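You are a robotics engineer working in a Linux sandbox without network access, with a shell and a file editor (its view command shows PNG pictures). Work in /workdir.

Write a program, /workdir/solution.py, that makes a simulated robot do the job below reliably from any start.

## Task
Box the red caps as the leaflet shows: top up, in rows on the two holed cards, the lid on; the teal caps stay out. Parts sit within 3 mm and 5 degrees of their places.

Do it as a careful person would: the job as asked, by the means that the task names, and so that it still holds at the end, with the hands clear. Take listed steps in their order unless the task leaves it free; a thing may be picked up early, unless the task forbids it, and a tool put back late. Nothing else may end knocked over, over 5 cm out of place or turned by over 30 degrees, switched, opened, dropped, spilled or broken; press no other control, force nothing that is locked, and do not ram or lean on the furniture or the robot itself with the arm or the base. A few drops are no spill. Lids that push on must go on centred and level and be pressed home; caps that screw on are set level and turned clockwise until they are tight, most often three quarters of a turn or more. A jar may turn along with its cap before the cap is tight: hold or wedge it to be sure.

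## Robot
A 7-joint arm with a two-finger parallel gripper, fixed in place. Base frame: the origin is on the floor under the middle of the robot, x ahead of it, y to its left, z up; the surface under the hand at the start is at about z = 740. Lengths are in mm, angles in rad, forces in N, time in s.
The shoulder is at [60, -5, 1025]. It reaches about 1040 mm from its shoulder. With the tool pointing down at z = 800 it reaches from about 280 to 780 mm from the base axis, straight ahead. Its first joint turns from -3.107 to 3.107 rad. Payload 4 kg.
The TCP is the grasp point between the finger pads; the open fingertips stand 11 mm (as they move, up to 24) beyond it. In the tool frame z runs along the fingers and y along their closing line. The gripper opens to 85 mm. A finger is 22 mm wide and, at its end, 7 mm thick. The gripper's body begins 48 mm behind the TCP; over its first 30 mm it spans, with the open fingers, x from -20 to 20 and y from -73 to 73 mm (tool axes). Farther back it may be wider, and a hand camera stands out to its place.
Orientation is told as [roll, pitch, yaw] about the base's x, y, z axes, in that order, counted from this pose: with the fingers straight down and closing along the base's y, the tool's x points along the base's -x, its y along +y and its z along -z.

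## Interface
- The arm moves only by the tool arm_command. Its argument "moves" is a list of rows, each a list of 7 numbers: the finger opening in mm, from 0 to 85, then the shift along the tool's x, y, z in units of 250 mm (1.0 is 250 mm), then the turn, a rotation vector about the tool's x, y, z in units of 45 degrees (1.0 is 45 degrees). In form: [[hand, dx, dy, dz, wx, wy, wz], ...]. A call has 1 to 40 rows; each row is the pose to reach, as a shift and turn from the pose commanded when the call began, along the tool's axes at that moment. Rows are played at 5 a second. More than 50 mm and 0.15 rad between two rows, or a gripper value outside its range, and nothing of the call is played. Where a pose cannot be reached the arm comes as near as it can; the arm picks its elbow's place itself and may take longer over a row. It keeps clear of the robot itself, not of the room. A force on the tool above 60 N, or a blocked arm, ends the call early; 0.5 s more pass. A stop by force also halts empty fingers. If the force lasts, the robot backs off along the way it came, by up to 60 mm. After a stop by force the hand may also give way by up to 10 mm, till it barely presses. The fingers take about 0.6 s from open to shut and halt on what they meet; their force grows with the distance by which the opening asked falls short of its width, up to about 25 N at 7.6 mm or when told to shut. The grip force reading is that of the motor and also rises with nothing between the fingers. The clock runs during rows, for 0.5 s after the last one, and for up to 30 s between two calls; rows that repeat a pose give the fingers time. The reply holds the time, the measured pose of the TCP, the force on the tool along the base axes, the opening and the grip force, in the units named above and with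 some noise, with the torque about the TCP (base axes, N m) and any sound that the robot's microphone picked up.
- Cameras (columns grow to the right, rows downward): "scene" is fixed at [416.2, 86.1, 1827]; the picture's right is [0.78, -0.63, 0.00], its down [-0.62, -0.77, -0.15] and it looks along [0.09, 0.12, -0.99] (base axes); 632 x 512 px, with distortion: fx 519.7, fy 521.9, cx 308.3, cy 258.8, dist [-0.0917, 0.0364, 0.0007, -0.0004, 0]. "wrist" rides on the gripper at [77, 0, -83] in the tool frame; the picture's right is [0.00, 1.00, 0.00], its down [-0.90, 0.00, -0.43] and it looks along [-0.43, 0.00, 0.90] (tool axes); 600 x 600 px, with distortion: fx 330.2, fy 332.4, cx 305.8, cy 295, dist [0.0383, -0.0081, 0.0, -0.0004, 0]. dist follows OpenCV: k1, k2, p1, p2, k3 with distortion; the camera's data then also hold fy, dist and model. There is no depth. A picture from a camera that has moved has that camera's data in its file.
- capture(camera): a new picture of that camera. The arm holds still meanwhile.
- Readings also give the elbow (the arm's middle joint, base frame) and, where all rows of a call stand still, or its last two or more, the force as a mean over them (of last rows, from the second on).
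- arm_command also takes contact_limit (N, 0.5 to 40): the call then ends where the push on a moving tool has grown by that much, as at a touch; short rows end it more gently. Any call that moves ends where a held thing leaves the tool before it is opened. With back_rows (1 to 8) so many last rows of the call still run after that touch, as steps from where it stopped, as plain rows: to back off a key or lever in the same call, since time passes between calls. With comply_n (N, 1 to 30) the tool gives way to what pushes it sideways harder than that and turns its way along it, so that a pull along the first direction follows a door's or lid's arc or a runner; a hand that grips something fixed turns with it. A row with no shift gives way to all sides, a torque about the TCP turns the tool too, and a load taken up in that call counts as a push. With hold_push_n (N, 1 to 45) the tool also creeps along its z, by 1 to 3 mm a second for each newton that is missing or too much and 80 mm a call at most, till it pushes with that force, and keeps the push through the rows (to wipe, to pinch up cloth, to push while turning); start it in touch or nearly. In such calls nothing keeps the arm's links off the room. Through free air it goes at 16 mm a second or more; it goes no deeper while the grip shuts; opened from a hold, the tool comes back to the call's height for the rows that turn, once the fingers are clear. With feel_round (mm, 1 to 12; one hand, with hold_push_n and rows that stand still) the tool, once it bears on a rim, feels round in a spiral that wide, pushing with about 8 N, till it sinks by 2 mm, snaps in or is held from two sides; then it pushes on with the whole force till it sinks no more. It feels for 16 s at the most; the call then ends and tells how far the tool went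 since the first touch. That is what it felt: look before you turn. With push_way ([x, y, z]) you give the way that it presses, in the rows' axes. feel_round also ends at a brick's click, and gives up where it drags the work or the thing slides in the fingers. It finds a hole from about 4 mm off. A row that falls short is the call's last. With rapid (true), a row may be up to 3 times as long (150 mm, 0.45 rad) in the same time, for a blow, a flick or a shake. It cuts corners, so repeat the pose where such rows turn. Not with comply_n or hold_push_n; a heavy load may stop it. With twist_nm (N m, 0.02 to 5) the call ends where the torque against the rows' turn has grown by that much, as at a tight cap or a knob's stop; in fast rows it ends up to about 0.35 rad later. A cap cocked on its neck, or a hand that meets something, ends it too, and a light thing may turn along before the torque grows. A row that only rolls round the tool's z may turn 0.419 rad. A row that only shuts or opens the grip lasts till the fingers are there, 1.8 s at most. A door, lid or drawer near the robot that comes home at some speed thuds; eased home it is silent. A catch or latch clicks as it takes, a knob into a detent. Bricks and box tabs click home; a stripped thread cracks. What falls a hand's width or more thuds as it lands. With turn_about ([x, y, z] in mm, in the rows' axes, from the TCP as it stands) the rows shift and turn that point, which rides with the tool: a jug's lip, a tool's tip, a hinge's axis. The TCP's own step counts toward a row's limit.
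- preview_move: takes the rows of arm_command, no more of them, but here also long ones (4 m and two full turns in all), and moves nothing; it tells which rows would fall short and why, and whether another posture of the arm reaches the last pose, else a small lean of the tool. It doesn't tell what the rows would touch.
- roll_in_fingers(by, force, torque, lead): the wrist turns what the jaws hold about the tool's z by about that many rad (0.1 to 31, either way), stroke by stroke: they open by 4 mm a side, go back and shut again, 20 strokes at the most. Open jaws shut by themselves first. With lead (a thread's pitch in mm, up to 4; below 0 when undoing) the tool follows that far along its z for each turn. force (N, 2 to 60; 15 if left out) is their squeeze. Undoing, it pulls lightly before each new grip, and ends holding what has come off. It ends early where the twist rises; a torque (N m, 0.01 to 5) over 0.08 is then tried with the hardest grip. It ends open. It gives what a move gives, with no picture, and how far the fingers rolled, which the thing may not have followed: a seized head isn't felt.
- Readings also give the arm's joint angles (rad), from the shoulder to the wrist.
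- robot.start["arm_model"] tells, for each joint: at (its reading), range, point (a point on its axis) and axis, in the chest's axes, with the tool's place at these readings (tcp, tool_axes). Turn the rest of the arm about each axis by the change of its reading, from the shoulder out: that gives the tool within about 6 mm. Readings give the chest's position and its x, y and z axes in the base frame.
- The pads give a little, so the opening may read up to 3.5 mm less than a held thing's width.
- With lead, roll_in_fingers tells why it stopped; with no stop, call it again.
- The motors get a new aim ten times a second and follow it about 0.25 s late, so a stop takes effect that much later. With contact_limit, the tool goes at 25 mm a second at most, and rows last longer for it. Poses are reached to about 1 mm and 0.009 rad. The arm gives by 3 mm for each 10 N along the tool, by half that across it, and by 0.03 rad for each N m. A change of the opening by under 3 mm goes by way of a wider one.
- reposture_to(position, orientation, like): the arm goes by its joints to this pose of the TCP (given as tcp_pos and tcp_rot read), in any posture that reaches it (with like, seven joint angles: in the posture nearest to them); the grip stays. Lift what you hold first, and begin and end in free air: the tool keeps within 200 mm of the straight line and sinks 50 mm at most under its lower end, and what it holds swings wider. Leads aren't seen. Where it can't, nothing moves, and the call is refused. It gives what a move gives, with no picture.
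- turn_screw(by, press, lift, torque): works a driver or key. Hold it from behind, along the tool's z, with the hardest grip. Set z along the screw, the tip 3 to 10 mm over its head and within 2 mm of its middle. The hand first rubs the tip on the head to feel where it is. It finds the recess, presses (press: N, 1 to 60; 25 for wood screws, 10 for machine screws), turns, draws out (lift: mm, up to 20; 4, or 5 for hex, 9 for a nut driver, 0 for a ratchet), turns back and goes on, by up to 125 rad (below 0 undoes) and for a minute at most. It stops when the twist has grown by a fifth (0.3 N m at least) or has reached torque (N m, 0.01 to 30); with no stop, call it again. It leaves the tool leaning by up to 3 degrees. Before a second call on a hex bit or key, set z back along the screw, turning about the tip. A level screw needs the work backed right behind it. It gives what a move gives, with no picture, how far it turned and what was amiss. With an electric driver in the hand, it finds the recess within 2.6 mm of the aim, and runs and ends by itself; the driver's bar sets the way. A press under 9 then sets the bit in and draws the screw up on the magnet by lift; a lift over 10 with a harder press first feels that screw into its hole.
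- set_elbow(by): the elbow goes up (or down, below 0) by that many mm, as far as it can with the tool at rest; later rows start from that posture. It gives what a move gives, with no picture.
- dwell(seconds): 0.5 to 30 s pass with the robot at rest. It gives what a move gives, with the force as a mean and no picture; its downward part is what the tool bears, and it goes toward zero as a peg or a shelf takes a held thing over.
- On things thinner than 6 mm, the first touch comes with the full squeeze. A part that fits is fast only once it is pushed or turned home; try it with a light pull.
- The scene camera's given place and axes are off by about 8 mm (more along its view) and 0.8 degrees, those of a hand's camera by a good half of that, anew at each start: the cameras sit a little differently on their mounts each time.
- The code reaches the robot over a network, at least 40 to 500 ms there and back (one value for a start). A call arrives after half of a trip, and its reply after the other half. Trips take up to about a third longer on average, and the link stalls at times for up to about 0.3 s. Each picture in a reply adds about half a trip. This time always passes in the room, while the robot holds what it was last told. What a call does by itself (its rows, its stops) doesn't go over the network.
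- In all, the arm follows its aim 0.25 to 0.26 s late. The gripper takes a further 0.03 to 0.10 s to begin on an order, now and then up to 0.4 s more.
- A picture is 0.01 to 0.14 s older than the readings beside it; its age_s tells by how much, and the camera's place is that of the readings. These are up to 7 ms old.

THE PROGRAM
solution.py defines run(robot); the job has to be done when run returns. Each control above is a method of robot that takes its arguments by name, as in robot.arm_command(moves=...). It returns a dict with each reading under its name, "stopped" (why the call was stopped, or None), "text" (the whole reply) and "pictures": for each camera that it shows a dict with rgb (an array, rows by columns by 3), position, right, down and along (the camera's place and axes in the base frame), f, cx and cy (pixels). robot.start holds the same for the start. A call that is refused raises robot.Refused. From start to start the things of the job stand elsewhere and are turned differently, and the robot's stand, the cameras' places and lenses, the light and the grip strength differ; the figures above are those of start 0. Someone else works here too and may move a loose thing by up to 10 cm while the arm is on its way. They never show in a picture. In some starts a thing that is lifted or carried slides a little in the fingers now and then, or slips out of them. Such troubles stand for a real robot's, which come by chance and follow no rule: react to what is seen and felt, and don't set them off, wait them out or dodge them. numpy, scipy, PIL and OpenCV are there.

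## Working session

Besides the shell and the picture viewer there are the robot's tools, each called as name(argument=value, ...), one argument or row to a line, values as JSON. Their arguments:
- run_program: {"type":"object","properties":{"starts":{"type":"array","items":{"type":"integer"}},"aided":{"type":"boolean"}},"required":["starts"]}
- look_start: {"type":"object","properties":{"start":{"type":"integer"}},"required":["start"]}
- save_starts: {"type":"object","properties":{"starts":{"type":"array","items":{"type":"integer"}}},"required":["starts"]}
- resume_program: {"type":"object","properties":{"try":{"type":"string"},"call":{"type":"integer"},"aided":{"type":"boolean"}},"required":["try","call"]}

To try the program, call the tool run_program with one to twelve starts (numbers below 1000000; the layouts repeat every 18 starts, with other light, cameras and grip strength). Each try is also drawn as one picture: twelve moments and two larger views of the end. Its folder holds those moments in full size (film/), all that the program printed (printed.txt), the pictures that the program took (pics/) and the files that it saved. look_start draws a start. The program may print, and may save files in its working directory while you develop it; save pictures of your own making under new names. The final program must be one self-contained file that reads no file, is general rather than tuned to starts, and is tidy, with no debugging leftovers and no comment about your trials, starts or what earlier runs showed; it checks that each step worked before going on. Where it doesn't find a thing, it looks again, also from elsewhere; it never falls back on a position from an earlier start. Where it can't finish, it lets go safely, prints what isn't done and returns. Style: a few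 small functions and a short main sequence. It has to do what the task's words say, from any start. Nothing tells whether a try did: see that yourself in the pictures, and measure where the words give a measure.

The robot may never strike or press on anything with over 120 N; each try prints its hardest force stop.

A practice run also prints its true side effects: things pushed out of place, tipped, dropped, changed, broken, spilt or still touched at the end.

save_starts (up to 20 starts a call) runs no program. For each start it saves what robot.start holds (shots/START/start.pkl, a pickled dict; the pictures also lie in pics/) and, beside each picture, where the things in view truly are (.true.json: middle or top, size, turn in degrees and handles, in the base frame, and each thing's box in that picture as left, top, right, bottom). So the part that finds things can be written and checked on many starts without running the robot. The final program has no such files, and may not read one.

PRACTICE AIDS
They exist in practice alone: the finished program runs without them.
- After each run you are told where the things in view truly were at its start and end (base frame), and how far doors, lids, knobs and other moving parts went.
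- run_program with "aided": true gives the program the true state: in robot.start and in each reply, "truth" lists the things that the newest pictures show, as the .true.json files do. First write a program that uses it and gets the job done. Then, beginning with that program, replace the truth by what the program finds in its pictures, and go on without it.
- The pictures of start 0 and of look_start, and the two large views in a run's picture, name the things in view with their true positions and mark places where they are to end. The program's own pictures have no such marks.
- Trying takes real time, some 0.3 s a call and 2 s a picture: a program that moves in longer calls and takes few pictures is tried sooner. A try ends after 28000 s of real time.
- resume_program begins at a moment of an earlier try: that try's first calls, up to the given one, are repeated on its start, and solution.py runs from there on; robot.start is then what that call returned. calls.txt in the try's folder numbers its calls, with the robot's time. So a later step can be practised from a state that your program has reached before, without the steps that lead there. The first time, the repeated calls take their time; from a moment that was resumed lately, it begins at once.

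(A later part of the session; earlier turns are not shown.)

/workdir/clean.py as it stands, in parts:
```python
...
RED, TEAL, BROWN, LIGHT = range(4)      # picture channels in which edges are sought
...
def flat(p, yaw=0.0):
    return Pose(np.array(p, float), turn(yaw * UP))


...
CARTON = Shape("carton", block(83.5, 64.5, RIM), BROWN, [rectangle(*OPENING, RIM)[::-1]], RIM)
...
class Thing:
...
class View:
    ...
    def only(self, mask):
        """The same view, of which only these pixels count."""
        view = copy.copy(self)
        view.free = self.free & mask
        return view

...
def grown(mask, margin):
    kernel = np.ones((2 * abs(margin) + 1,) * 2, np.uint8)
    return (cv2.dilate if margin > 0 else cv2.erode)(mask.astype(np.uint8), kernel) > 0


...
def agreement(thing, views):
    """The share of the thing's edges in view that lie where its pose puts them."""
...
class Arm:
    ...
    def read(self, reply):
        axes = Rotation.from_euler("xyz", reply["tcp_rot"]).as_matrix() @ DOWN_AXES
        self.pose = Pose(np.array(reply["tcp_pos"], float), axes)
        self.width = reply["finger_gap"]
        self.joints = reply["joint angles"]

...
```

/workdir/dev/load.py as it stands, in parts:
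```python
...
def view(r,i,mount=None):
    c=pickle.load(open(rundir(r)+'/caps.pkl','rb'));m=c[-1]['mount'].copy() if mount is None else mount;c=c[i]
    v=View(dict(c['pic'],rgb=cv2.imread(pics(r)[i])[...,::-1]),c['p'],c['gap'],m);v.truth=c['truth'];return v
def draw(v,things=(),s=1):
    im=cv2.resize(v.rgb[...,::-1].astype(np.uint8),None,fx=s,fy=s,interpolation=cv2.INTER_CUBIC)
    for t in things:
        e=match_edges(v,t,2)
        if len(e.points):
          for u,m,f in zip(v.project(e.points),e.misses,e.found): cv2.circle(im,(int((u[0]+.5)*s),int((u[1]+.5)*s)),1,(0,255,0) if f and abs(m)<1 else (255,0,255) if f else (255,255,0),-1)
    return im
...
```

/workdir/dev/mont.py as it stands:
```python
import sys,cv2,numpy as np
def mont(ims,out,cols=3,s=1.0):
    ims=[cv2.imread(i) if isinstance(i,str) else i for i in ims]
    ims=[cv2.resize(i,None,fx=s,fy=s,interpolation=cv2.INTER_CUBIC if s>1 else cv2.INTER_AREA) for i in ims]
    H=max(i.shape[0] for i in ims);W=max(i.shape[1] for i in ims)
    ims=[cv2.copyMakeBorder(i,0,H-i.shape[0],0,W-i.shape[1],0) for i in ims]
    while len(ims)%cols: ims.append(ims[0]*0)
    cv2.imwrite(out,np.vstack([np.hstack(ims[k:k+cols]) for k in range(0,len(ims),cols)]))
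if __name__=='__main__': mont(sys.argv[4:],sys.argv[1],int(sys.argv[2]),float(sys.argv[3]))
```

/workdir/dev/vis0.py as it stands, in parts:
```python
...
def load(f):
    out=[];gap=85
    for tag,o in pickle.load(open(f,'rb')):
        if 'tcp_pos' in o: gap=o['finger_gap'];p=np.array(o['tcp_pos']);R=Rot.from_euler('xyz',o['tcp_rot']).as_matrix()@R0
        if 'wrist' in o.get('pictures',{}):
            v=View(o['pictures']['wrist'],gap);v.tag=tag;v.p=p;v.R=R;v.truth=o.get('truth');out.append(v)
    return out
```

```bash
cd /workdir; cat src/5_job.py; cat dev/shim.py
```

```text
# ---------------------------------------------------------------- taking and putting down

def close_on(bench, thing, hand, way, widths):
    """Comes in against `way` to the grasp and shuts the fingers on the thing. False, and backs off, if that fails."""
    arm, gap = bench.arm, bench.arm.gap
    if arm.move(hand.shifted(16 * way), step=10, contact_limit=4):
        arm.settle(hand.shifted(16 * way), within=1.0)
        arm.feel(way * (way @ (hand.p - arm.pose.p)))
        if way @ (arm.pose.p - hand.p) < 2:
            arm.grip(0)
            if widths[0] < arm.width < widths[1]:
                bench.held, bench.grip, bench.source = thing, arm.pose.inverse() @ thing.pose, thing.pose
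                return True
            arm.grip(gap)
    arm.move(arm.aim.shifted(40 * way), step=15)
    return False


def let_go(bench, gap):
    bench.check_grip()
    bench.held = None
    bench.arm.grip(gap)


def free_spot_for_cap(bench):
    """The tool pose that sets the held cap, as upright as the hand can, on an open part of the table."""
    things, points = bench.things(but=bench.held), hand_points(CAP_GAP)
    x, y = np.meshgrid(np.arange(360, 660, 15), bench.middle + np.arange(-330, 331, 15))
    spots = [p for p in np.c_[x.ravel(), y.ravel(), np.full(x.size, bench.table)] if 330 < apart(p, SHOULDER) < 600]
    lean = np.clip(upright_lean(bench.grip.R[:, 2]), *LEANS)
    for spot in sorted(spots, key=lambda p: 0.03 * apart(p, bench.arm.pose.p) - min([80] + [t.beyond(p) for t in things])):
        axes = hand_axes(bearing(spot - SHOULDER) + np.copysign(np.pi / 2, spot[1] - bench.middle), lean)
        body = bench.grip.points(CAP.body) @ axes.T
        hand = Pose(spot - [*body.mean(0)[:2], body[:, 2].min()], axes)
        if bench.allows(hand) and room_for(hand, points, things) >= 5:
            return hand
    raise Trouble("there is no free place on the table")


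def put_down(bench):
    """Puts a held cap on a free spot, and a card or the lid back where it lay."""
    thing = bench.held
    hand = free_spot_for_cap(bench) if thing.shape is CAP else bench.source @ bench.grip.inverse()
    bench.travel(hand.shifted(20 * UP))
    bench.arm.feel(-26 * UP, force=3, step=3)
    let_go(bench, bench.arm.width + 9)
    if thing.shape is CAP and thing.pose.tilt() < 0.55:
        thing.pose = flat([*thing.middle()[:2], bench.table])


def take_by_fin(bench, thing):
    """Picks up a card or the lid."""
    bench.arm.grip(FIN_GAP)
    view = bench.look_from(fin_grasp(thing).shifted(55 * thing.pose.R[:, 2]))
    if not (measure(bench, thing, [view]) or measure(bench, thing, [view], FALLEN, least=0.6)):
        raise Trouble(f"the {thing.shape.name} is not where it was")
    if not close_on(bench, thing, fin_grasp(thing), thing.pose.R[:, 2], (1, 7)):
        raise Trouble(f"the {thing.shape.name} could not be picked up")


def row_heading(bench):
    return facing(bearing(bench.carton.pose.R[:, 0]), bench.carton.pose.p)


def best_cap_grasp(bench, cap):
    """The grasp with the most room for the hand and the least handling."""
    others, best = bench.things(but=cap), Grasp(np.inf, None, CAP_GAP)
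    for cost, hand, gap in cap_grasps(cap, row_heading(bench)):
        if cost < best.cost and bench.allows(hand):
            room = room_for(hand, hand_points(gap), others)
            best = min(best, Grasp(cost + 5 - room + CRAMPED * (room < 1), hand, gap), key=lambda grasp: grasp.cost)
    return best


def astray(bench, cap):
    """Whether a cap does anything but stand top up on the table or a tray."""
    on_part = any(part.beyond(cap.middle()) < 0 for part in [bench.carton, bench.lid, *bench.cards])
    return on_part or cap.pose.tilt() > 0.2 or abs(cap.pose.p[2] - bench.table - TRAY_FLOOR / 2) > 7


def stands_top_up(bench, cap, view):
    """Measures a cap that should stand on the table or a tray."""
    seen = Thing(CAP, flat(cap.pose.p))
    if not refit(seen, [view], STANDING, least=0.8) or hollow(seen, view):
        return False
    gap = bench.table + TRAY_FLOOR * any(tray.beyond(seen.pose.p) < 0 for tray in bench.trays) - seen.pose.p[2]
    if abs(gap) > 3.2:
        return False
    cap.pose = seen.pose.shifted(gap * UP)
    fit([cap], [view], LEVEL, (4, 2))
    return True


def hover_over(bench, cap):
    """Goes to above the best grasp on a cap. That grasp, and whether the cap is seen to stand as it should."""
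    grasp = best_cap_grasp(bench, cap)
    if grasp.hand is None:
        raise Trouble("a cap is out of reach")
    bench.arm.grip(grasp.gap)
    view = bench.look_from(grasp.hand.shifted(50 * UP))
    return grasp, not astray(bench, cap) and stands_top_up(bench, cap, view)


def draw_clear(bench, cap):
    """Draws a cap away from what hems it in, with the shut fingers resting on its top."""
    arm, middle = bench.arm, cap.middle()
    walls = [thing for thing in bench.things(but=cap) if thing.body()[:, 2].max() > middle[2] - 5]
    way = max(circle(14, 0), key=lambda way: min([99] + [abs(wall.beyond(middle + way)) for wall in walls]))
    top = np.r_[middle[:2], cap.body()[:, 2].max() + fingertip(0)]
    hands = [Pose(top, hand_axes(row_heading(bench) + k * np.pi / 2)) for k in (0, 1, -1)]
    hand = max(hands, key=lambda hand: (bench.allows(hand), room_for(hand, hand_points(0), walls)))
    arm.grip(0)
    bench.travel(hand.shifted(45 * UP))
    if not arm.feel(-53 * UP, force=2, step=4):
        arm.move(arm.aim.shifted(way), step=2, hold_push_n=3)
        arm.aim = arm.pose
    arm.move(arm.aim.shifted(45 * UP), step=15)


def next_cap(bench):
    """A cap that has fallen into the carton, else one that is astray, else the easiest."""
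    if not bench.caps:
        raise Trouble("no more red caps can be found")
    return min(bench.caps, key=lambda cap: (
        bench.carton.beyond(cap.middle()) > 0, not astray(bench, cap),
        best_cap_grasp(bench, cap).cost + apart(cap.pose.p, bench.carton.pose.p) / 300))


def take_cap(bench):
    """Picks up a cap from straight above. One that cannot be taken so is first stood on a free spot."""
    for attempt in range(10):
        cap = next_cap(bench)
        grasp, plain = (None, False) if astray(bench, cap) else hover_over(bench, cap)
        if not plain:
            examine(bench, cap, attempt + bench.troubles)
            grasp, plain = hover_over(bench, cap)
        if grasp.cost < CRAMPED and close_on(bench, cap, cap_grasp(cap, grasp.hand.R), UP, (17, 38)):
            if plain and abs(upright_lean(bench.grip.R[:, 2])) < 0.05:
                return
            put_down(bench)
        elif grasp.cost < CRAMPED and plain:
            raise Trouble("a cap could not be picked up")
        else:
            draw_clear(bench, cap)
    raise Trouble("no cap could be stood upright")


# ---------------------------------------------------------------- the job

def view_of_carton(bench, hand):
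    """A picture with the carton measured in it."""
    view = bench.look_from(hand)
    if not measure(bench, bench.carton, [view], least=0.6):
        raise CartonGone("the carton is not where it was")
    return view


def view_from_above(bench):
    return view_of_carton(bench, camera_pose(rim_of(bench.carton), row_heading(bench), 0.0, 175, -0.2))


def measure_grip(bench, view):
    """Measures how the held thing sits in the fingers, in which it may have slid."""
    shape = bench.held.shape
    if shape is CAP:
        slides = [(0, 0, 0)]
        slack, least, view = (4, 1, 0.01, 1e-4, 1e-4, 1e-4), 0.68, view.without(bench.boxed_caps(), 3)
    else:
        slides = [(x, z, pitch) for pitch in (0, -0.2, 0.2) for x in (0, -8, 8) for z in (0, 7)]
        slack, least, view = (10, 2, 10, 0.02, 0.2, 0.02), 0.6, view.only(~grown(view.patches[RED], 4))
    guesses = [view.hand @ Pose(np.array([x, 0, z]), turn([0, pitch, 0])) @ bench.grip for x, z, pitch in slides]
    score, seen = best_fit(shape, guesses, [view], slack, (16, 8, 4, 2, 2), view.hand.R, enough=0.8)
    if shape is CAP and score < 0.9:
        sunk = best_fit(shape, guesses, [view], (4, 1, 4, 1e-4, 1e-4, 1e-4), (16, 8, 4, 2, 2), view.hand.R)
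        score, seen = sunk if sunk[0] > score + 0.05 else (score, seen)
    if score < least:
        raise Trouble(f"a {shape.name} does not sit right in the fingers")
    bench.grip = view.hand.inverse() @ seen.pose


def set_down(bench, hand):
    """Lowers the held thing to the hand's goal, taking aim at the carton's rim and just over the goal.

    True if it touched down at the goal's height.
    """
    arm, rim = bench.arm, bench.table + RIM - (hand @ bench.grip).p[2]
    arm.move(hand.shifted((rim + 15) * UP))
    for height in (rim + 2.5, 6):
        free = arm.feel((hand.p[2] + height - arm.pose.p[2]) * UP, step=8)
        bench.check_grip()
        if not free:
            return False
        arm.settle(hand.shifted(height * UP), within=0.6)
    arm.feel((hand.p[2] - 4 - arm.pose.p[2]) * UP, force=3, step=2)
    bench.check_grip()
    if not -2.5 < arm.pose.p[2] - hand.p[2] < 1.6:
        return False
    if apart(arm.pose.p, hand.p) > 0.9:
        arm.settle(Pose(np.r_[hand.p[:2], arm.pose.p[2] + 0.6], hand.R), within=0.7)
    return True


def bring_to_carton(bench, height):
    """Sets the held card or lid down in the middle of the carton, either way round, its underside at this height."""
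    def goal():
        place = np.r_[bench.carton.pose.p[:2], bench.table + height]
        hands = [Pose(place, bench.carton.pose.R @ turn(yaw * UP)) @ bench.grip.inverse() for yaw in (0, np.pi)]
        return min(hands, key=lambda hand: abs(wrap(heading_of(hand.R) - bearing(place - SHOULDER))))

    for _ in range(3):
        hand = goal()
        back = turn(heading_of(hand.R) * UP)[:, 0] * (48 + 35 * hand.R[2, 0])
        measure_grip(bench, view_of_carton(bench, hand.shifted((RIM + 15 - height) * UP - back)))
        if set_down(bench, goal()):
            return
    raise Trouble(f"the {bench.held.shape.name} does not go into its place")


def misplaced(bench, thing, height):
    """How far the corners of a card or the lid are from their places on the carton."""
    corners = rectangle(60, 40, 0)
    pose = bench.carton.pose.inverse() @ thing.pose
    return np.abs(pose.points(corners * np.sign(pose.R[0, 0])) - corners - height * UP).max()


def lay_card(bench):
    """Lays a card on the carton's floor or on the first layer of caps."""
    if not bench.held:
        take_by_fin(bench, min(bench.cards, key=lambda card: apart(card.pose.p, bench.carton.pose.p)))
    card, height = bench.held, card_height(bench.layers)
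    bring_to_carton(bench, height)
    let_go(bench, 14)
    seen = measure(bench, card, [view_from_above(bench)], (3, 3, 2, 0.02, 0.02, 0.03), (5, 3, 2))
    if not seen or misplaced(bench, card, height) > 1.6:
        raise Trouble("a card does not lie in its place")
    pose = bench.carton.pose.inverse() @ card.pose
    bench.card, bench.filled = pose @ flat([0, 0, 0], np.pi * (pose.R[0, 0] < 0)), []
    bench.cards.remove(card)
    bench.layers += 1


def hole_view(bench, hole, heading):
    """A picture of a hole past the held cap, with the carton and the card measured in it."""
    ahead = turn(heading * UP)[:, 0]
    place = bench.carton.pose.points([*hole, RIM + 54])
    place -= ahead * max(ahead @ (place - bench.carton.pose.p) + 10, 0)
    view = view_of_carton(bench, Pose(place, hand_axes(heading)))
    card = Thing(CARD, bench.carton.pose @ bench.card)
    measure(bench, card, [view], (1, 1, 0.01, 1e-4, 1e-4, 0.005), (5, 3, 2), least=0.6)
    bench.card = bench.carton.pose.inverse() @ card.pose
    return view


def seat_cap(bench, hole):
    """Stands a cap in a hole of the upper card."""
    if not bench.held:
        take_cap(bench)
    cap, heading = bench.held, row_heading(bench)
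    for _ in range(3):
        measure_grip(bench, hole_view(bench, hole, heading))
        on_card = bench.card.points([*hole, 0])
        place = bench.carton.pose.points(on_card + np.clip([*hole, 0] - on_card, -1.5, 1.5) / 3)
        place[2] = bench.table + card_height(bench.layers - 1) + HOLE_FLOOR
        if set_down(bench, Pose(place - hand_axes(heading) @ bench.grip.p, hand_axes(heading))):
            let_go(bench, 2 * CAP_RADIUS + 4)
            bench.caps.remove(cap)
            bench.filled.append(hole)
            return
    raise Trouble("a cap does not go into its hole")


def check_caps(bench):
    """Makes sure that the caps on the upper card stand in their places. Any other counts as loose again."""
    view, wrong = view_from_above(bench), []
    for hole, cap in zip(bench.filled, bench.boxed_caps()):
        top = Thing(CAP_TOP, cap.pose)
        seen = refit(top, [view], LEVEL, (6, 3, 2), least=0.45)
        if not seen or hollow(top, view) or apart(bench.carton.pose.inverse().points(top.pose.p), hole) > 2.5:
            wrong.append(hole)
    if wrong:
        bench.filled = [hole for hole in bench.filled if hole not in wrong]
        raise Trouble("a cap does not stand in its place")


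def fill_card(bench):
    """Fills the far row, then the near one, each from the camera's end so that the next hole shows."""
    if bench.filled and not bench.held:
        check_caps(bench)
    forward = np.cos(row_heading(bench) - bearing(bench.carton.pose.R[:, 0])) > 0
    for hole in sorted(HOLES, key=lambda hole: (-hole[1], -hole[0] if forward else hole[0])):
        if hole not in bench.filled:
            seat_cap(bench, hole)
            check_caps(bench)


def close_lid(bench):
    """Puts the lid on and presses it home."""
    if not bench.held:
        take_by_fin(bench, bench.lid)
    bring_to_carton(bench, LID_HEIGHT)
    bench.arm.feel(-5 * UP, force=10, step=1)
    let_go(bench, 18)
    view = bench.look_from(camera_pose(rim_of(bench.carton), row_heading(bench), 0.0, 200, -0.2))
    seen = measure(bench, bench.lid, [view], (5, 5, 5, 0.05, 0.05, 0.05))
    if not seen or misplaced(bench, bench.lid, LID_HEIGHT) > 2.8:
        raise Trouble("the lid does not sit in its place")


def recover(bench, trouble):
    """Gets ready for another try. What the hand holds stays in it if only the carton has moved."""
    if bench.held and isinstance(trouble, CartonGone):
        if relocate_carton(bench, views_of(bench, rim_of(bench.carton), 330, -0.55, ((1.4, 0), (0, 0), (-1.4, 0)))):
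            return
    if bench.held:
        put_down(bench)
    look_again(bench)


def persist(bench, step):
    """Does a step, and after each trouble looks again and takes it up anew."""
    trouble = None
    while bench.troubles <= MOST_TROUBLES:
        try:
            if trouble:
                recover(bench, trouble)
            return step(bench)
        except (Trouble, bench.arm.robot.Refused) as error:
            trouble = error
            bench.troubles += 1
            print(f"Trouble: {trouble}.")
    raise trouble


def give_up(bench):
    """Sets down whatever the hand holds and takes the hand away from the work."""
    arm = bench.arm
    with suppress(Trouble, arm.robot.Refused):
        if bench.held:
            put_down(bench)
    if bench.held:
        arm.feel((bench.table - arm.pose.p[2]) * UP, force=3)
        arm.grip(arm.width + 9)
    arm.move(arm.aim.lifted_to(bench.table + 180), step=25)


def run(robot):
    bench = Bench(robot)
    try:
        survey(bench)
        for _ in range(2):
            persist(bench, lay_card)
            persist(bench, fill_card)
        persist(bench, close_lid)
        print("Done: both cards and all 16 red caps are in the carton, and the lid is on.")
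    except (Trouble, robot.Refused) as trouble:
        give_up(bench)
        boxed = 8 * max(bench.layers - 1, 0) + len(bench.filled)
        print(f"Not done: {trouble}. {bench.layers} of 2 cards and {boxed} of 16 caps are in; the lid is not on.")


# ================= development logging =================
import pickle as _pk, time as _tm, traceback as _tb
np.set_printoptions(precision=1, suppress=True, linewidth=200)
_f = open('dbg.txt', 'w'); _caps = []; _S = {'n': 0, 't': 0, 'truth': None, 'b': None, 'ag': 0, 'hook': None}
def L(*a): print(f"[{_S['n']} {_S['t']:.0f}s]", *a, file=_f, flush=True)
def _ps(p): return f"{p.p} r{np.degrees(Rotation.from_matrix(p.R).as_euler('xyz'))}"
def _pt(t): return f"{t.shape.name} mid {t.middle()} tilt {np.degrees(t.pose.tilt()):.0f} axis {np.degrees(bearing(t.pose.R[:, 2])):.0f} yaw {np.degrees(bearing(t.pose.R[:, 0])):.0f}{_true(t)}"
class _R:
    def __init__(s, r): s.r = r; s.start = r.start; s.Refused = r.Refused
    def __getattr__(s, k):
        def f(**kw):
            if _S['hook'] and k == 'arm_command': kw = _S['hook'](kw)
            o = getattr(s.r, k)(**kw); _S['n'] += 1; _S['t'] = o.get('time', _S['t'])
            if o.get('truth') and k == 'capture': _S['truth'] = o['truth']
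            if o.get('stopped'): L('  STOP', o['stopped'][:70], o['tcp_pos'], 'F', o['force'], 'gap', o['finger_gap'])
            for key in o:
                if not key.startswith('stopped in row') and key not in ('stopped','text','time','tcp_pos','tcp_rot','force','mean force','torque','finger_gap','grip_force','joint angles','elbow',"joints allow a turn about the tool's z of",'chest position','chest axes','truth','pictures','taken','mean torque'): L('  KEY', key, str(o[key])[:200])
            if k == 'reposture_to': L('  REPOSTURE from', np.array(_S['b'].arm.joints))
            if k == 'capture':
                a = _S['b'].arm; pic = {q: w for q, w in o['pictures'][kw['camera']].items() if q != 'rgb'}
                _caps.append(dict(n=_S['n'], pic=pic, p=a.pose.p, gap=a.width, mount=a.mount.copy(), truth=o.get('truth')))
                L('  pic', len(_caps) - 1, a.pose.p, 'q', np.array(a.joints))
            return o
        return f
def _wrap(name, show):
    g = globals(); f = g[name]
    def w(*a, **k):
        try: r = f(*a, **k)
        except Exception as e: L(name, 'raised', repr(e)); raise
        s = show(r, *a, **k)
        if s: L(name, s)
        return r
    g[name] = w
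def _true(t):
    c = [x for x in (_S['truth'] or []) if t.shape.name in x['name']]
    if not c: return ''
    x = min(c, key=lambda x: np.linalg.norm(np.array(x['centre']) - t.middle()))
    return f" true {x['centre']} {x['yaw']} tilt {x['tilt']}" if apart(x['centre'], t.middle()) < 25 else ''
_bf = best_fit
def best_fit(*a, **k): r = _bf(*a, **k); _S['ag'] = r[0]; return r
_tops = []
_rf = refit
def refit(t, *a, **k):
    r = _rf(t, *a, **k)
    if t.shape is CAP_TOP:
        b = _S['b']; p = b.carton.pose.inverse().points(t.pose.p); h = min(HOLES, key=lambda h: apart(h, p))
        _tops.append(f"({p[0]-h[0]:.1f},{p[1]-h[1]:.1f};{_S['ag']:.2f})")
    else: L('refit', f"{t.shape.name} {r} ag {_S['ag']:.2f} {_ps(t.pose)}{_true(t)}")
    return r
_cc = check_caps
def check_caps(b):
    _tops.clear()
    try: _cc(b)
    finally: L('TOPS', b.layers, *_tops, 'card', b.card.p)
_wrap('survey', lambda r, b: f"mount {b.arm.mount[:3]} {b.arm.mount[3:]*1000} table {b.table:.1f} caps {len(b.caps)} trays {len(b.trays)} teal {len(b.teal_caps)}\n" + '\n'.join("    " + _pt(t) for t in b.things() if t.shape is not CAP or astray(b, t)))
_wrap('look_again', lambda r, b: f"caps {len(b.caps)} + {len(b.filled)} trays {len(b.trays)} teal {len(b.teal_caps)}\n" + '\n'.join("    " + _pt(t) for t in [b.carton, b.lid, *b.cards, *[c for c in b.caps if astray(b, c)]]) + f"\n    true tilted {[(x['name'], x['centre'], x['tilt']) for x in _S['truth'] or [] if x['tilt'] > 2]}")
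_wrap('examine', lambda r, b, c, n: _pt(c))
_wrap('search_fallen', lambda r, *a: f"{r[0]:.2f} {_pt(r[1]) if r[1] else ''}")
_wrap('relocate_carton', lambda r, b, v: f"{r} {_pt(b.carton)}")
_wrap('measure_grip', lambda r, b, v: f"{b.held.shape.name} ag {_S['ag']:.2f} {_ps(b.grip)}")
_wrap('set_down', lambda r, b, hand, *a: f"{r} err {b.arm.pose.p - hand.p} {b.held.shape.name}")
_wrap('draw_clear', lambda r, b, c: f"from {c.middle()} to {b.arm.pose.p}")
_wrap('hover_over', lambda r, b, c: f"cost {r[0].cost:.1f} gap {r[0].gap}" if r[0].cost > 3 else '')
_wrap('close_on', lambda r, b, t, hand, *a: f"{r} {t.shape.name} at {t.pose.p} err {b.arm.pose.p - hand.p} w {b.arm.width} head {np.degrees(heading_of(hand.R)):.0f} lean {np.degrees(np.arcsin(hand.R[2, 0])):.0f}")
_wrap('misplaced', lambda r, b, t, h: f"{r:.1f} {t.shape.name} {_ps(b.carton.pose.inverse() @ t.pose)}")
_wrap('put_down', lambda r, b: f"at {b.arm.pose.p} lean {np.degrees(np.arcsin(b.arm.pose.R[2, 0])):.0f}")
for _n in ('lay_card', 'fill_card', 'close_lid', 'recover'): _wrap(_n, lambda *a: 'done')
_settle = Arm.settle
def _settle2(self, goal, within):
    log = []; mv = self.move
    def e(): return f"{self.pose.p - goal.p}{np.round(rotvec(self.pose.R @ goal.R.T) * 1000).astype(int)}"
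    def m(*a, **k): r = mv(*a, **k); log.append(e()); return r
    log.append(e()); self.move = m
    try: return _settle(self, goal, within)
    finally: del self.move; L('  settle', within, len(log) - 1, log[0], '>', log[-1])
Arm.settle = _settle2
_B = Bench
class Bench(_B):
    def __init__(s, r): _S['b'] = s; super().__init__(r)
_run = run
def run(robot):
    t = _tm.time()
    try: _run(_R(robot))
    except Exception: L(_tb.format_exc()); raise
    finally: _pk.dump(_caps, open('caps.pkl', 'wb')); L('real', round(_tm.time() - t))
```

```bash
cd /workdir; cat dev/load.py; grep -n -E "refit carton|TOPS|pic " runs/012_start22/dbg.txt | sed -n 18,60p | cut -c1-220
```

```text
import pickle,glob,sys,json,os,time
sys.path.insert(0,'/workdir/dev')
from mont import mont
exec(''.join(open(f).read() for f in sorted(glob.glob('/workdir/src/*.py'))))
np.set_printoptions(precision=2,suppress=True,linewidth=200)
def rundir(r): return glob.glob(f"/workdir/runs/{int(r):03d}_*")[0] if isinstance(r,int) else f"/workdir/runs/{r[0]:03d}_start{r[1]}"
def pics(r):
    d=rundir(r);return [f for f in sorted(glob.glob(d+'/pics/*.png'),key=lambda f:int(os.path.basename(f).split('_')[0])) if not os.path.basename(f).startswith('000')]
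def view(r,i,mount=None):
    c=pickle.load(open(rundir(r)+'/caps.pkl','rb'));m=c[-1]['mount'].copy() if mount is None else mount;c=c[i]
    v=View(dict(c['pic'],rgb=cv2.imread(pics(r)[i])[...,::-1]),c['p'],c['gap'],m);v.truth=c['truth'];return v
def draw(v,things=(),s=1):
    im=cv2.resize(v.rgb[...,::-1].astype(np.uint8),None,fx=s,fy=s,interpolation=cv2.INTER_CUBIC)
    for t in things:
        e=match_edges(v,t,2)
        if len(e.points):
          for u,m,f in zip(v.project(e.points),e.misses,e.found): cv2.circle(im,(int((u[0]+.5)*s),int((u[1]+.5)*s)),1,(0,255,0) if f and abs(m)<1 else (255,0,255) if f else (255,255,0),-1)
    return im
def ps(t): return f"{t.middle()} tilt {np.degrees(t.pose.tilt()):.0f} yaw {np.degrees(bearing(t.pose.R[:,0])):.0f}"
42:[63 164s] refit carton True ag 0.95 [567.5 263.4 740.3] r[  0.   -0.  -92.9]
49:[73 182s]   pic 15 [566.9 229.8 879. ] q [ 0.4  0.7 -0.   1.3  0.   1.1  1.1]
50:[73 182s] refit carton True ag 1.00 [567.8 263.4 740.2] r[  0.   -0.  -92.9]
51:[73 182s] TOPS 1 (1.0,-0.4;0.69) card [-0.1  0.6  4.5]
52:[77 189s]   pic 16 [581.7  89.8 829.5] q [ 0.2  0.7 -0.   1.5  0.   0.9  1.3]
56:[83 201s]   pic 17 [593.  250.2 847.9] q [ 0.4  0.8 -0.   1.2  0.   1.1  1.1]
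57:[83 201s] refit carton True ag 0.95 [567.5 263.2 740.2] r[  0.   -0.  -92.9]
64:[93 219s]   pic 18 [565.7 230.1 879.1] q [ 0.4  0.7 -0.1  1.3  0.   1.1  1.1]
65:[93 219s] refit carton True ag 1.00 [569.3 263.3 740.1] r[  0.   -0.  -93.2]
66:[93 219s] TOPS 1 (0.9,-1.1;0.71) (-0.4,-0.3;0.81) card [-0.2  0.7  4.5]
67:[97 227s]   pic 19 [457.2 208.4 825.2] q [ 0.6  0.6  0.1  1.8 -0.1  0.7  0.4]
71:[104 241s]   pic 20 [593.4 240.9 847. ] q [ 0.4  0.8 -0.   1.3  0.   1.1  1.1]
72:[104 241s] refit carton True ag 0.96 [569.5 263.3 740.3] r[  0.   -0.  -93.2]
79:[116 262s]   pic 21 [568.2 230.1 880.5] q [ 0.4  0.7 -0.1  1.3  0.1  1.1  1. ]
80:[116 262s] refit carton True ag 1.00 [569.4 263.7 740.2] r[  0.   -0.  -93.2]
81:[116 262s] TOPS 1 (0.9,-1.1;0.74) (-0.2,-0.3;0.76) (0.2,0.2;0.95) card [0.1 0.3 4.5]
82:[120 268s]   pic 22 [643.5  77.9 830. ] q [ 0.1  0.9 -0.1  1.2  0.1  1.   1.3]
86:[126 280s]   pic 23 [592.3 209.  849.4] q [ 0.3  0.8 -0.1  1.3  0.   1.   1.1]
87:[126 280s] refit carton True ag 0.87 [569.7 263.2 740.1] r[  0.   -0.  -93.2]
94:[137 300s]   pic 24 [569.9 228.7 880.4] q [ 0.4  0.7 -0.1  1.3  0.1  1.1  1. ]
95:[137 300s] refit carton True ag 0.75 [569.6 260.3 740.1] r[  0.   -0.  -93.2]
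96:[137 300s] TOPS 1 (-2.3,-1.1;0.73) (-3.4,-0.3;0.74) (-2.9,0.2;0.94) (-2.8,0.0;0.97) card [-0.1  0.3  4.5]
98:[141 309s]   pic 25 [ 398.5  -11.2 1098.6] q [ 0.3 -0.   0.3  1.7  0.   1.3 -0.4]
99:[144 313s]   pic 26 [ 646.   -42.5 1093.4] q [ 0.   0.6  0.3  1.  -0.2  1.5  0.4]
100:[147 317s]   pic 27 [ 629.2  251.8 1091.6] q [ 0.6  0.6  0.3  0.9 -0.1  1.4 -0.2]
101:[150 322s]   pic 28 [ 412.9  228.2 1099. ] q [ 0.6  0.2  0.1  1.5 -0.1  1.4  0.4]
102:[153 327s]   pic 29 [ 380.9  503.  1093.6] q [ 1.1  0.6  0.1  0.9  0.   1.5 -0.3]
103:[156 331s]   pic 30 [ 613.4  427.  1063.2] q [ 0.6  0.6 -0.   1.  -0.1  1.1  0.3]
104:[156 331s] refit carton True ag 0.99 [569.5 263.2 740.3] r[  0.   -0.  -93.2]
106:[159 336s]   pic 31 [570.1 262.2 930.5] q [ 0.2  0.7 -0.3  1.2 -0.   1.2  1.4]
107:[162 342s]   pic 32 [593.2 276.3 927.7] q [ 0.5  0.8  0.1  1.1 -0.1  1.3  0.1]
108:[165 348s]   pic 33 [568.7 264.2 930.7] q [ 0.9  0.7  0.6  1.2 -0.2  1.2 -1.3]
109:[165 348s] refit carton True ag 1.00 [569.4 263.3 740.1] r[  0.   -0.  -93.2]
123:[170 377s]   pic 34 [597.5 317.2 865.4] q [ 0.3  1.  -0.4  1.   0.2  1.3  1.8]
124:[173 383s]   pic 35 [598.1 316.6 864.6] q [ 0.5  0.8 -0.1  1.2 -0.   1.   0.5]
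125:[176 389s]   pic 36 [598.4 316.7 864.8] q [ 0.8  0.9  0.4  1.2 -0.2  1.1 -0.8]
127:[181 401s]   pic 37 [597.4 316.2 832.9] q [ 0.5  0.9 -0.1  1.1  0.1  1.1  0.9]
133:[193 433s]   pic 38 [598.7 294.6 866.1] q [ 0.4  0.9 -0.1  1.1  0.1  1.2  0.8]
134:[196 439s]   pic 39 [609.3 281.7 865.8] q [ 0.6  0.9  0.2  1.1 -0.2  1.2 -0.4]
135:[199 445s]   pic 40 [598.8 268.4 865. ] q [ 0.7  0.9  0.5  1.2 -0.4  1.2 -1.6]
137:[204 457s]   pic 41 [595.2 282.2 833.9] q [ 0.5  0.9  0.   1.2 -0.   1.1  0.3]
142:[216 485s]   pic 42 [595.6 240.7 865.4] q [ 0.2  0.8 -0.3  1.2  0.1  1.1  1.3]
143:[219 491s]   pic 43 [594.6 241.2 865.1] q [ 0.5  0.7  0.1  1.4 -0.1  0.9  0.1]
```

```bash
cd /workdir; grep TOPS runs/012_start28/dbg.txt | cut -c1-260 | tail -60
```

```text
[81 196s] TOPS 1 (-0.7,-0.5;0.82) card [ 0.4 -0.1  4.6]
[109 245s] TOPS 1 (-0.7,-0.5;0.77) (0.3,-0.3;0.95) card [ 0.3 -0.4  4.6]
[131 285s] TOPS 1 (-0.6,-0.5;0.84) (0.2,-0.3;0.95) (0.7,-0.7;0.97) card [ 0.3 -0.4  4.6]
[149 320s] TOPS 1 (-0.7,-0.6;0.79) (0.3,-0.4;0.95) (0.8,-1.0;0.95) (1.1,-1.2;0.71) card [ 0.3 -0.4  4.6]
[172 365s] TOPS 1 (-1.0,0.1;0.79) (0.0,0.1;0.92) (0.6,-0.8;0.95) (0.7,-0.6;0.68) (-0.4,0.7;0.97) card [ 0.3 -0.6  4.6]
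[191 401s] TOPS 1 (-1.0,0.1;0.79) (0.1,0.1;0.95) (0.5,-0.6;0.95) (0.6,-0.5;0.65) (-0.4,0.7;0.98) (0.6,0.2;1.00) card [ 0.2 -0.4  4.6]
[217 448s] TOPS 1 (-0.9,0.1;0.81) (0.1,0.2;0.94) (0.6,-0.6;0.98) (0.2,-0.5;0.34) (-0.4,0.8;0.97) (0.7,0.3;1.00) (0.3,0.7;0.95) card [ 0.3 -0.4  4.6]
[248 514s] TOPS 1 (-0.9,0.2;0.92) (0.1,0.2;0.95) (0.6,-0.5;0.97) (-0.4,0.8;0.98) (0.7,0.3;1.00) (0.4,0.6;0.97) card [ 0.3 -0.4  4.6]
[289 599s] TOPS 1 (-1.0,0.1;0.77) (0.1,0.2;0.94) (0.6,-0.5;0.98) (-0.4,0.7;1.00) (0.7,0.3;0.98) (0.5,0.8;0.98) (1.3,-0.7;0.70) card [ 0.4 -0.4  4.6]
[309 637s] TOPS 1 (-1.1,0.0;0.84) (-0.1,0.2;0.92) (0.5,-0.5;0.98) (-0.6,0.7;0.98) (0.5,0.3;0.98) (0.2,0.8;1.00) (0.9,-0.1;0.71) (0.7,-0.7;0.54) card [ 0.3 -0.4  4.6]
[357 727s] TOPS 2 (0.5,-0.0;0.87) card [-0.3 -0.  28.2]
[377 765s] TOPS 2 (0.4,0.0;0.95) (0.3,-0.1;0.90) card [-0.2  0.  28.2]
[396 800s] TOPS 2 (0.5,-0.0;0.94) (0.3,-0.1;0.89) (0.2,0.2;0.98) card [-0.2  0.1 28.2]
[421 846s] TOPS 2 (0.6,-0.0;0.95) (0.5,-0.0;0.89) (0.2,0.3;0.95) (-2.9,0.6;0.54) card [-0.2  0.  28.2]
[452 920s] TOPS 2 (0.5,-0.1;0.94) (0.4,-0.1;0.89) (0.2,0.3;0.90) card [-0.2  0.  28.2]
[496 1008s] TOPS 2 (-0.7,0.2;0.94) (-0.8,-0.1;0.92) (-1.2,0.0;0.94) (-3.1,-0.2;0.47) card [-1.3 -0.  28.2]
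[527 1091s] TOPS 2 (-0.7,0.3;0.85) (-0.8,-0.0;0.89) (-1.1,0.1;0.97) card [-1.3 -0.  28.2]
[568 1178s] TOPS 2 (-0.7,0.3;0.90) (-0.8,-0.0;0.87) (-1.0,0.0;0.95) (-3.7,0.8;0.51) card [-1.4 -0.  28.2]
[599 1252s] TOPS 2 (-0.7,0.3;0.95) (-0.9,-0.0;0.94) (-1.1,-0.0;0.98) card [-1.4 -0.  28.2]
[646 1345s] TOPS 2 (-0.7,0.2;0.89) (-0.8,-0.1;0.90) (-1.0,0.1;0.94) (-0.1,-0.7;0.51) card [-1.3 -0.  28.2]
[668 1387s] TOPS 2 (-0.6,0.2;0.95) (-0.8,-0.1;0.97) (-0.9,0.0;0.82) (-2.7,0.7;0.54) (-0.2,0.7;0.95) card [-1.3 -0.2 28.2]
[699 1460s] TOPS 2 (-0.6,0.2;0.87) (-0.8,-0.0;0.92) (-1.0,-0.0;0.95) (-0.2,0.8;0.95) card [-1.3 -0.2 28.2]
[745 1551s] TOPS 2 (-0.5,0.3;0.92) (-0.8,-0.1;0.94) (-1.0,-0.1;0.98) (-0.2,0.8;0.97) (-3.6,0.2;0.46) card [-1.3 -0.  28.2]
[776 1627s] TOPS 2 (-0.6,0.3;0.94) (-0.7,-0.1;0.92) (-1.0,-0.0;0.98) (-0.2,0.8;0.92) card [-1.3 -0.  28.2]
[817 1711s] TOPS 2 (-0.6,0.2;0.87) (-0.7,-0.1;0.92) (-1.0,-0.1;0.97) (-0.2,0.8;0.97) (-3.1,0.4;0.46) card [-1.3 -0.1 28.2]
[848 1791s] TOPS 2 (-0.6,0.2;0.94) (-0.7,-0.1;0.92) (-0.9,-0.1;0.94) (-0.2,0.8;0.95) card [-1.3 -0.1 28.2]
[909 1942s] TOPS 2 (-0.6,0.3;0.89) (-0.7,-0.0;0.94) (-0.9,-0.0;0.97) (-0.2,0.8;0.95) card [-1.3 -0.1 28.2]
[981 2108s] TOPS 2 (-0.6,0.4;0.92) (-0.8,0.1;0.90) (-0.9,0.1;0.90) (-0.2,0.9;0.97) (-2.8,0.4;0.49) card [-1.3 -0.1 28.2]
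[1012 2173s] TOPS 2 (-0.6,0.3;0.90) (-0.8,0.0;0.90) (-1.0,0.1;0.98) (-0.1,0.9;0.95) card [-1.3 -0.1 28.2]
[1054 2259s] TOPS 2 (-0.6,0.4;0.92) (-0.7,0.0;0.92) (-0.9,0.1;0.92) (-0.1,1.0;0.95) (-3.9,-0.2;0.53) card [-1.2  0.1 28.2]
[1085 2333s] TOPS 2 (-0.6,0.4;0.92) (-0.8,0.0;0.89) (-1.2,-0.0;0.90) (-0.1,0.9;0.97) card [-1.2  0.1 28.2]
[1125 2416s] TOPS 2 (-0.7,0.4;0.85) (-0.8,0.0;0.90) (-1.0,0.0;0.92) (-0.2,0.9;0.95) (-0.9,-1.3;0.59) card [-1.2  0.  28.2]
[1175 2534s] TOPS 2 (-0.6,0.4;0.85) (-0.7,0.1;0.95) (-0.9,0.1;0.94) (-0.1,0.9;0.92) (-1.3,-0.8;0.63) card [-1.2  0.  28.2]
[1198 2576s] TOPS 2 (-0.6,0.5;0.94) (-0.7,0.0;0.95) (-1.0,0.0;0.95) (-0.2,0.9;0.95) (-3.5,-0.1;0.48) (-0.3,-0.2;0.97) card [-1.1 -0.2 28.2]
[1229 2657s] TOPS 2 (-0.6,0.3;0.90) (-0.8,0.0;0.90) (-1.0,0.1;0.98) (-0.1,0.9;0.94) (-0.4,-0.2;0.92) card [-1.1 -0.2 28.2]
[1272 2743s] TOPS 2 (-0.5,0.4;0.92) (-0.6,0.1;0.89) (-0.9,0.1;0.97) (-0.0,1.0;0.90) (-0.3,-0.1;0.94) (-0.4,-0.9;0.66) card [-1.1  0.  28.2]
[1307 2816s] TOPS 2 (-0.5,0.5;0.94) (-0.6,0.1;0.92) (-0.9,0.1;0.94) (-0.1,0.9;0.92) (-0.4,-0.2;0.94) (-0.4,-0.8;0.65) (-0.6,-0.6;0.87) card [-1.1  0.  28.2]
[1339 2885s] TOPS 2 (-0.5,0.4;0.89) (-0.7,0.1;0.87) (-0.9,0.1;0.97) (-0.0,0.9;0.92) (-0.3,-0.1;0.94) (-0.3,-0.9;0.64) (-0.8,-0.5;0.77) (-2.3,-1.5;0.56) card [-1.2  0.1 28.2]
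[1370 2950s] TOPS 2 (-0.5,0.4;0.89) (-0.6,0.1;0.87) (-1.0,0.1;0.98) (-0.0,1.0;0.95) (-0.3,-0.2;0.94) (-1.1,-0.4;0.63) (-0.6,-0.5;0.84) card [-1.2  0.1 28.2]
[1411 3033s] TOPS 2 (-0.5,0.4;0.92) (-0.6,0.1;0.94) (-0.9,0.1;0.97) (-0.1,0.9;0.92) (-0.4,-0.2;0.92) (-0.1,-0.8;0.76) (-0.9,-0.5;0.76) (-1.5,-1.5;0.55) card [-1.4 -0.1 28.2]
```

```bash
cd /workdir; grep -B3 "TOPS" runs/012_start28/dbg.txt | grep -E "pic|TOPS" | sed -n 25,34p | cut -c1-200; cat > dev/a1.py <<'E'
exec(open('dev/load.py').read())
v=view((12,22),24)
out=[]
for y in (263.2,260.3):
    t=Thing(CARTON,flat([569.6,y,740.1],np.radians(-93.2)))
    vv=v.only(~grown(v.patches[RED],4))
    print(agreement(t,[vv]))
    out.append(draw(vv,[t],1.5))
cv2.imwrite('v/a.png',np.hstack(out))
E
python3 dev/a1.py
```

```text
[396 800s]   pic 65 [518.6 247.9 878.2] q [ 0.5  0.7  0.1  1.5 -0.   1.  -0.4]
[396 800s] TOPS 2 (0.5,-0.0;0.94) (0.3,-0.1;0.89) (0.2,0.2;0.98) card [-0.2  0.1 28.2]
[421 846s]   pic 68 [520.4 248.2 880.5] q [ 0.5  0.7  0.   1.5 -0.   1.  -0.4]
[421 846s] TOPS 2 (0.6,-0.0;0.95) (0.5,-0.0;0.89) (0.2,0.3;0.95) (-2.9,0.6;0.54) card [-0.2  0.  28.2]
[452 920s]   pic 78 [519.5 248.3 881.3] q [ 0.5  0.7  0.   1.5 -0.   1.  -0.4]
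[452 920s] TOPS 2 (0.5,-0.1;0.94) (0.4,-0.1;0.89) (0.2,0.3;0.90) card [-0.2  0.  28.2]
[496 1008s]   pic 85 [516.8 249.6 880.3] q [ 0.5  0.7  0.   1.5 -0.   1.  -0.4]
[496 1008s] TOPS 2 (-0.7,0.2;0.94) (-0.8,-0.1;0.92) (-1.2,0.0;0.94) (-3.1,-0.2;0.47) card [-1.3 -0.  28.2]
[527 1091s]   pic 95 [517.3 251.5 880. ] q [ 0.6  0.7  0.2  1.5 -0.1  1.  -0.3]
[527 1091s] TOPS 2 (-0.7,0.3;0.85) (-0.8,-0.0;0.89) (-1.1,0.1;0.97) card [-1.3 -0.  28.2]
0.9545454545454546
0.7565217391304347
```

View /workdir/v/a.png

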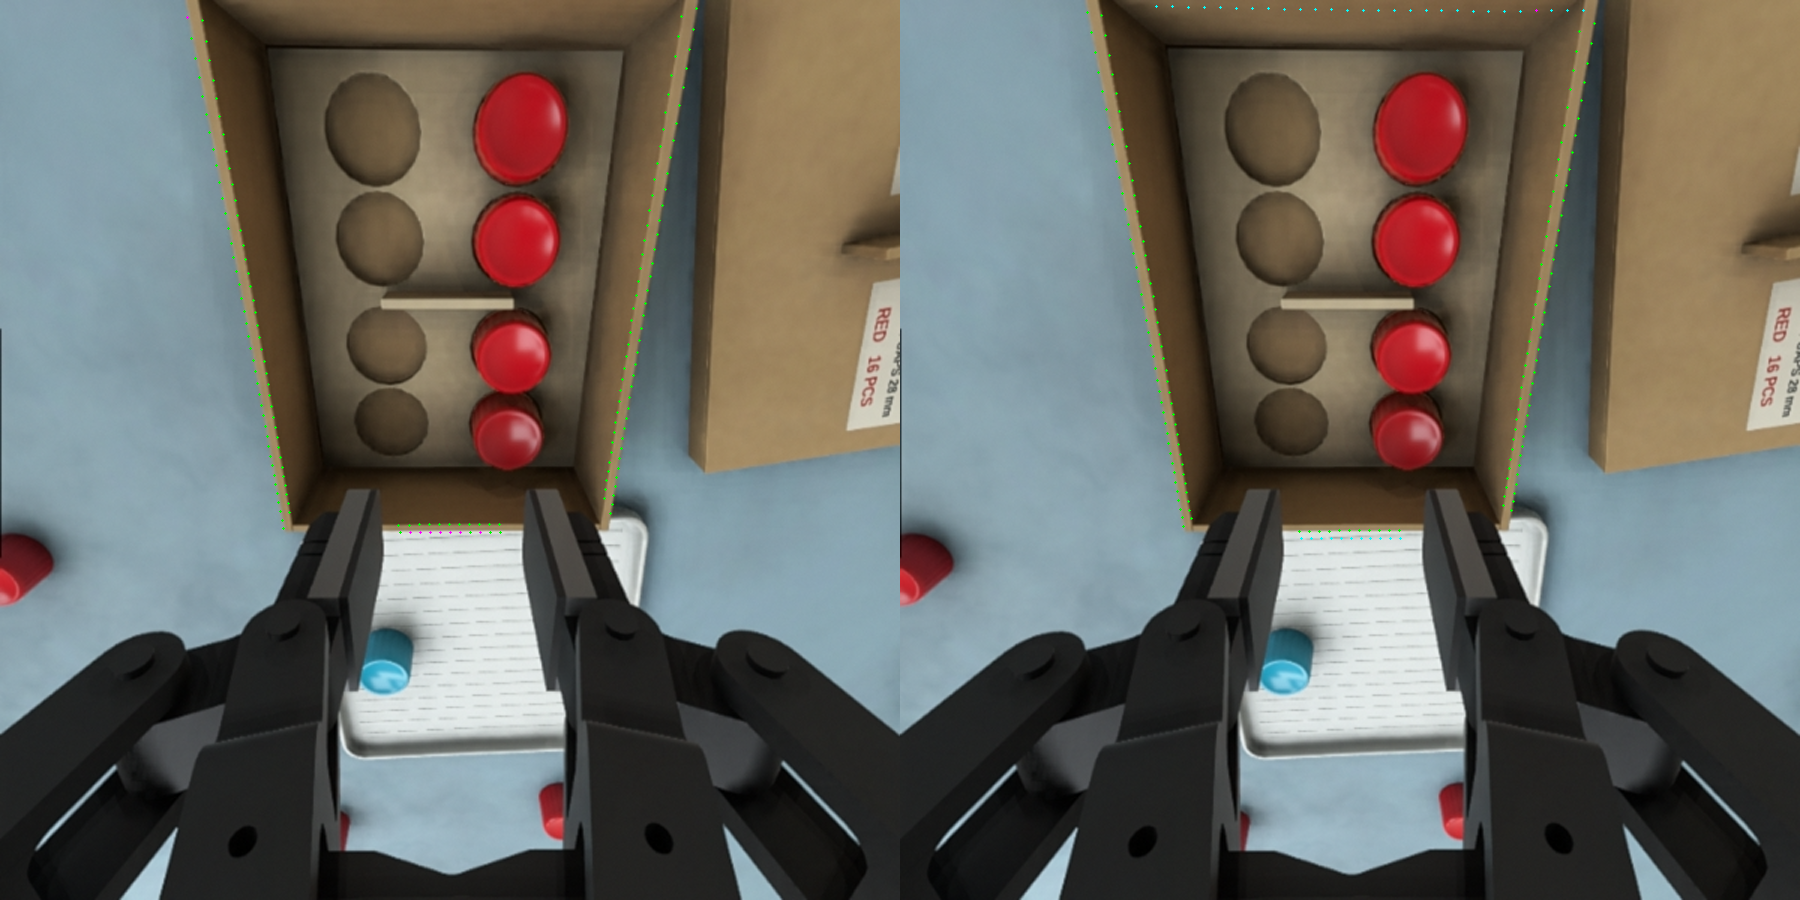

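```bash
cd /workdir; grep -E "^\[(421|496) " runs/012_start28/dbg.txt | cut -c1-200; cat > dev/a2.py <<'E'
exec(open('dev/load.py').read())
out=[]
for i in (68,85):
    v=view((12,28),i)
    out.append(cv2.resize(v.rgb[0:380,110:490,::-1].astype(np.uint8),None,fx=2.4,fy=2.4,interpolation=cv2.INTER_CUBIC))
cv2.imwrite('v/a.png',np.hstack(out))
E
python3 dev/a2.py
```

```text
[421 846s]   pic 68 [520.4 248.2 880.5] q [ 0.5  0.7  0.   1.5 -0.   1.  -0.4]
[421 846s] refit carton True ag 1.00 [553.  252.3 739.6] r[ 0.  -0.   5.6]
[421 846s] TOPS 2 (0.6,-0.0;0.95) (0.5,-0.0;0.89) (0.2,0.3;0.95) (-2.9,0.6;0.54) card [-0.2  0.  28.2]
[421 846s] fill_card raised Trouble('a cap does not stand in its place')
[496 1008s]   pic 85 [516.8 249.6 880.3] q [ 0.5  0.7  0.   1.5 -0.   1.  -0.4]
[496 1008s] refit carton True ag 1.00 [552.6 252.6 739.6] r[ 0.  -0.   5.6]
[496 1008s] TOPS 2 (-0.7,0.2;0.94) (-0.8,-0.1;0.92) (-1.2,0.0;0.94) (-3.1,-0.2;0.47) card [-1.3 -0.  28.2]
[496 1008s] fill_card raised Trouble('a cap does not stand in its place')
```

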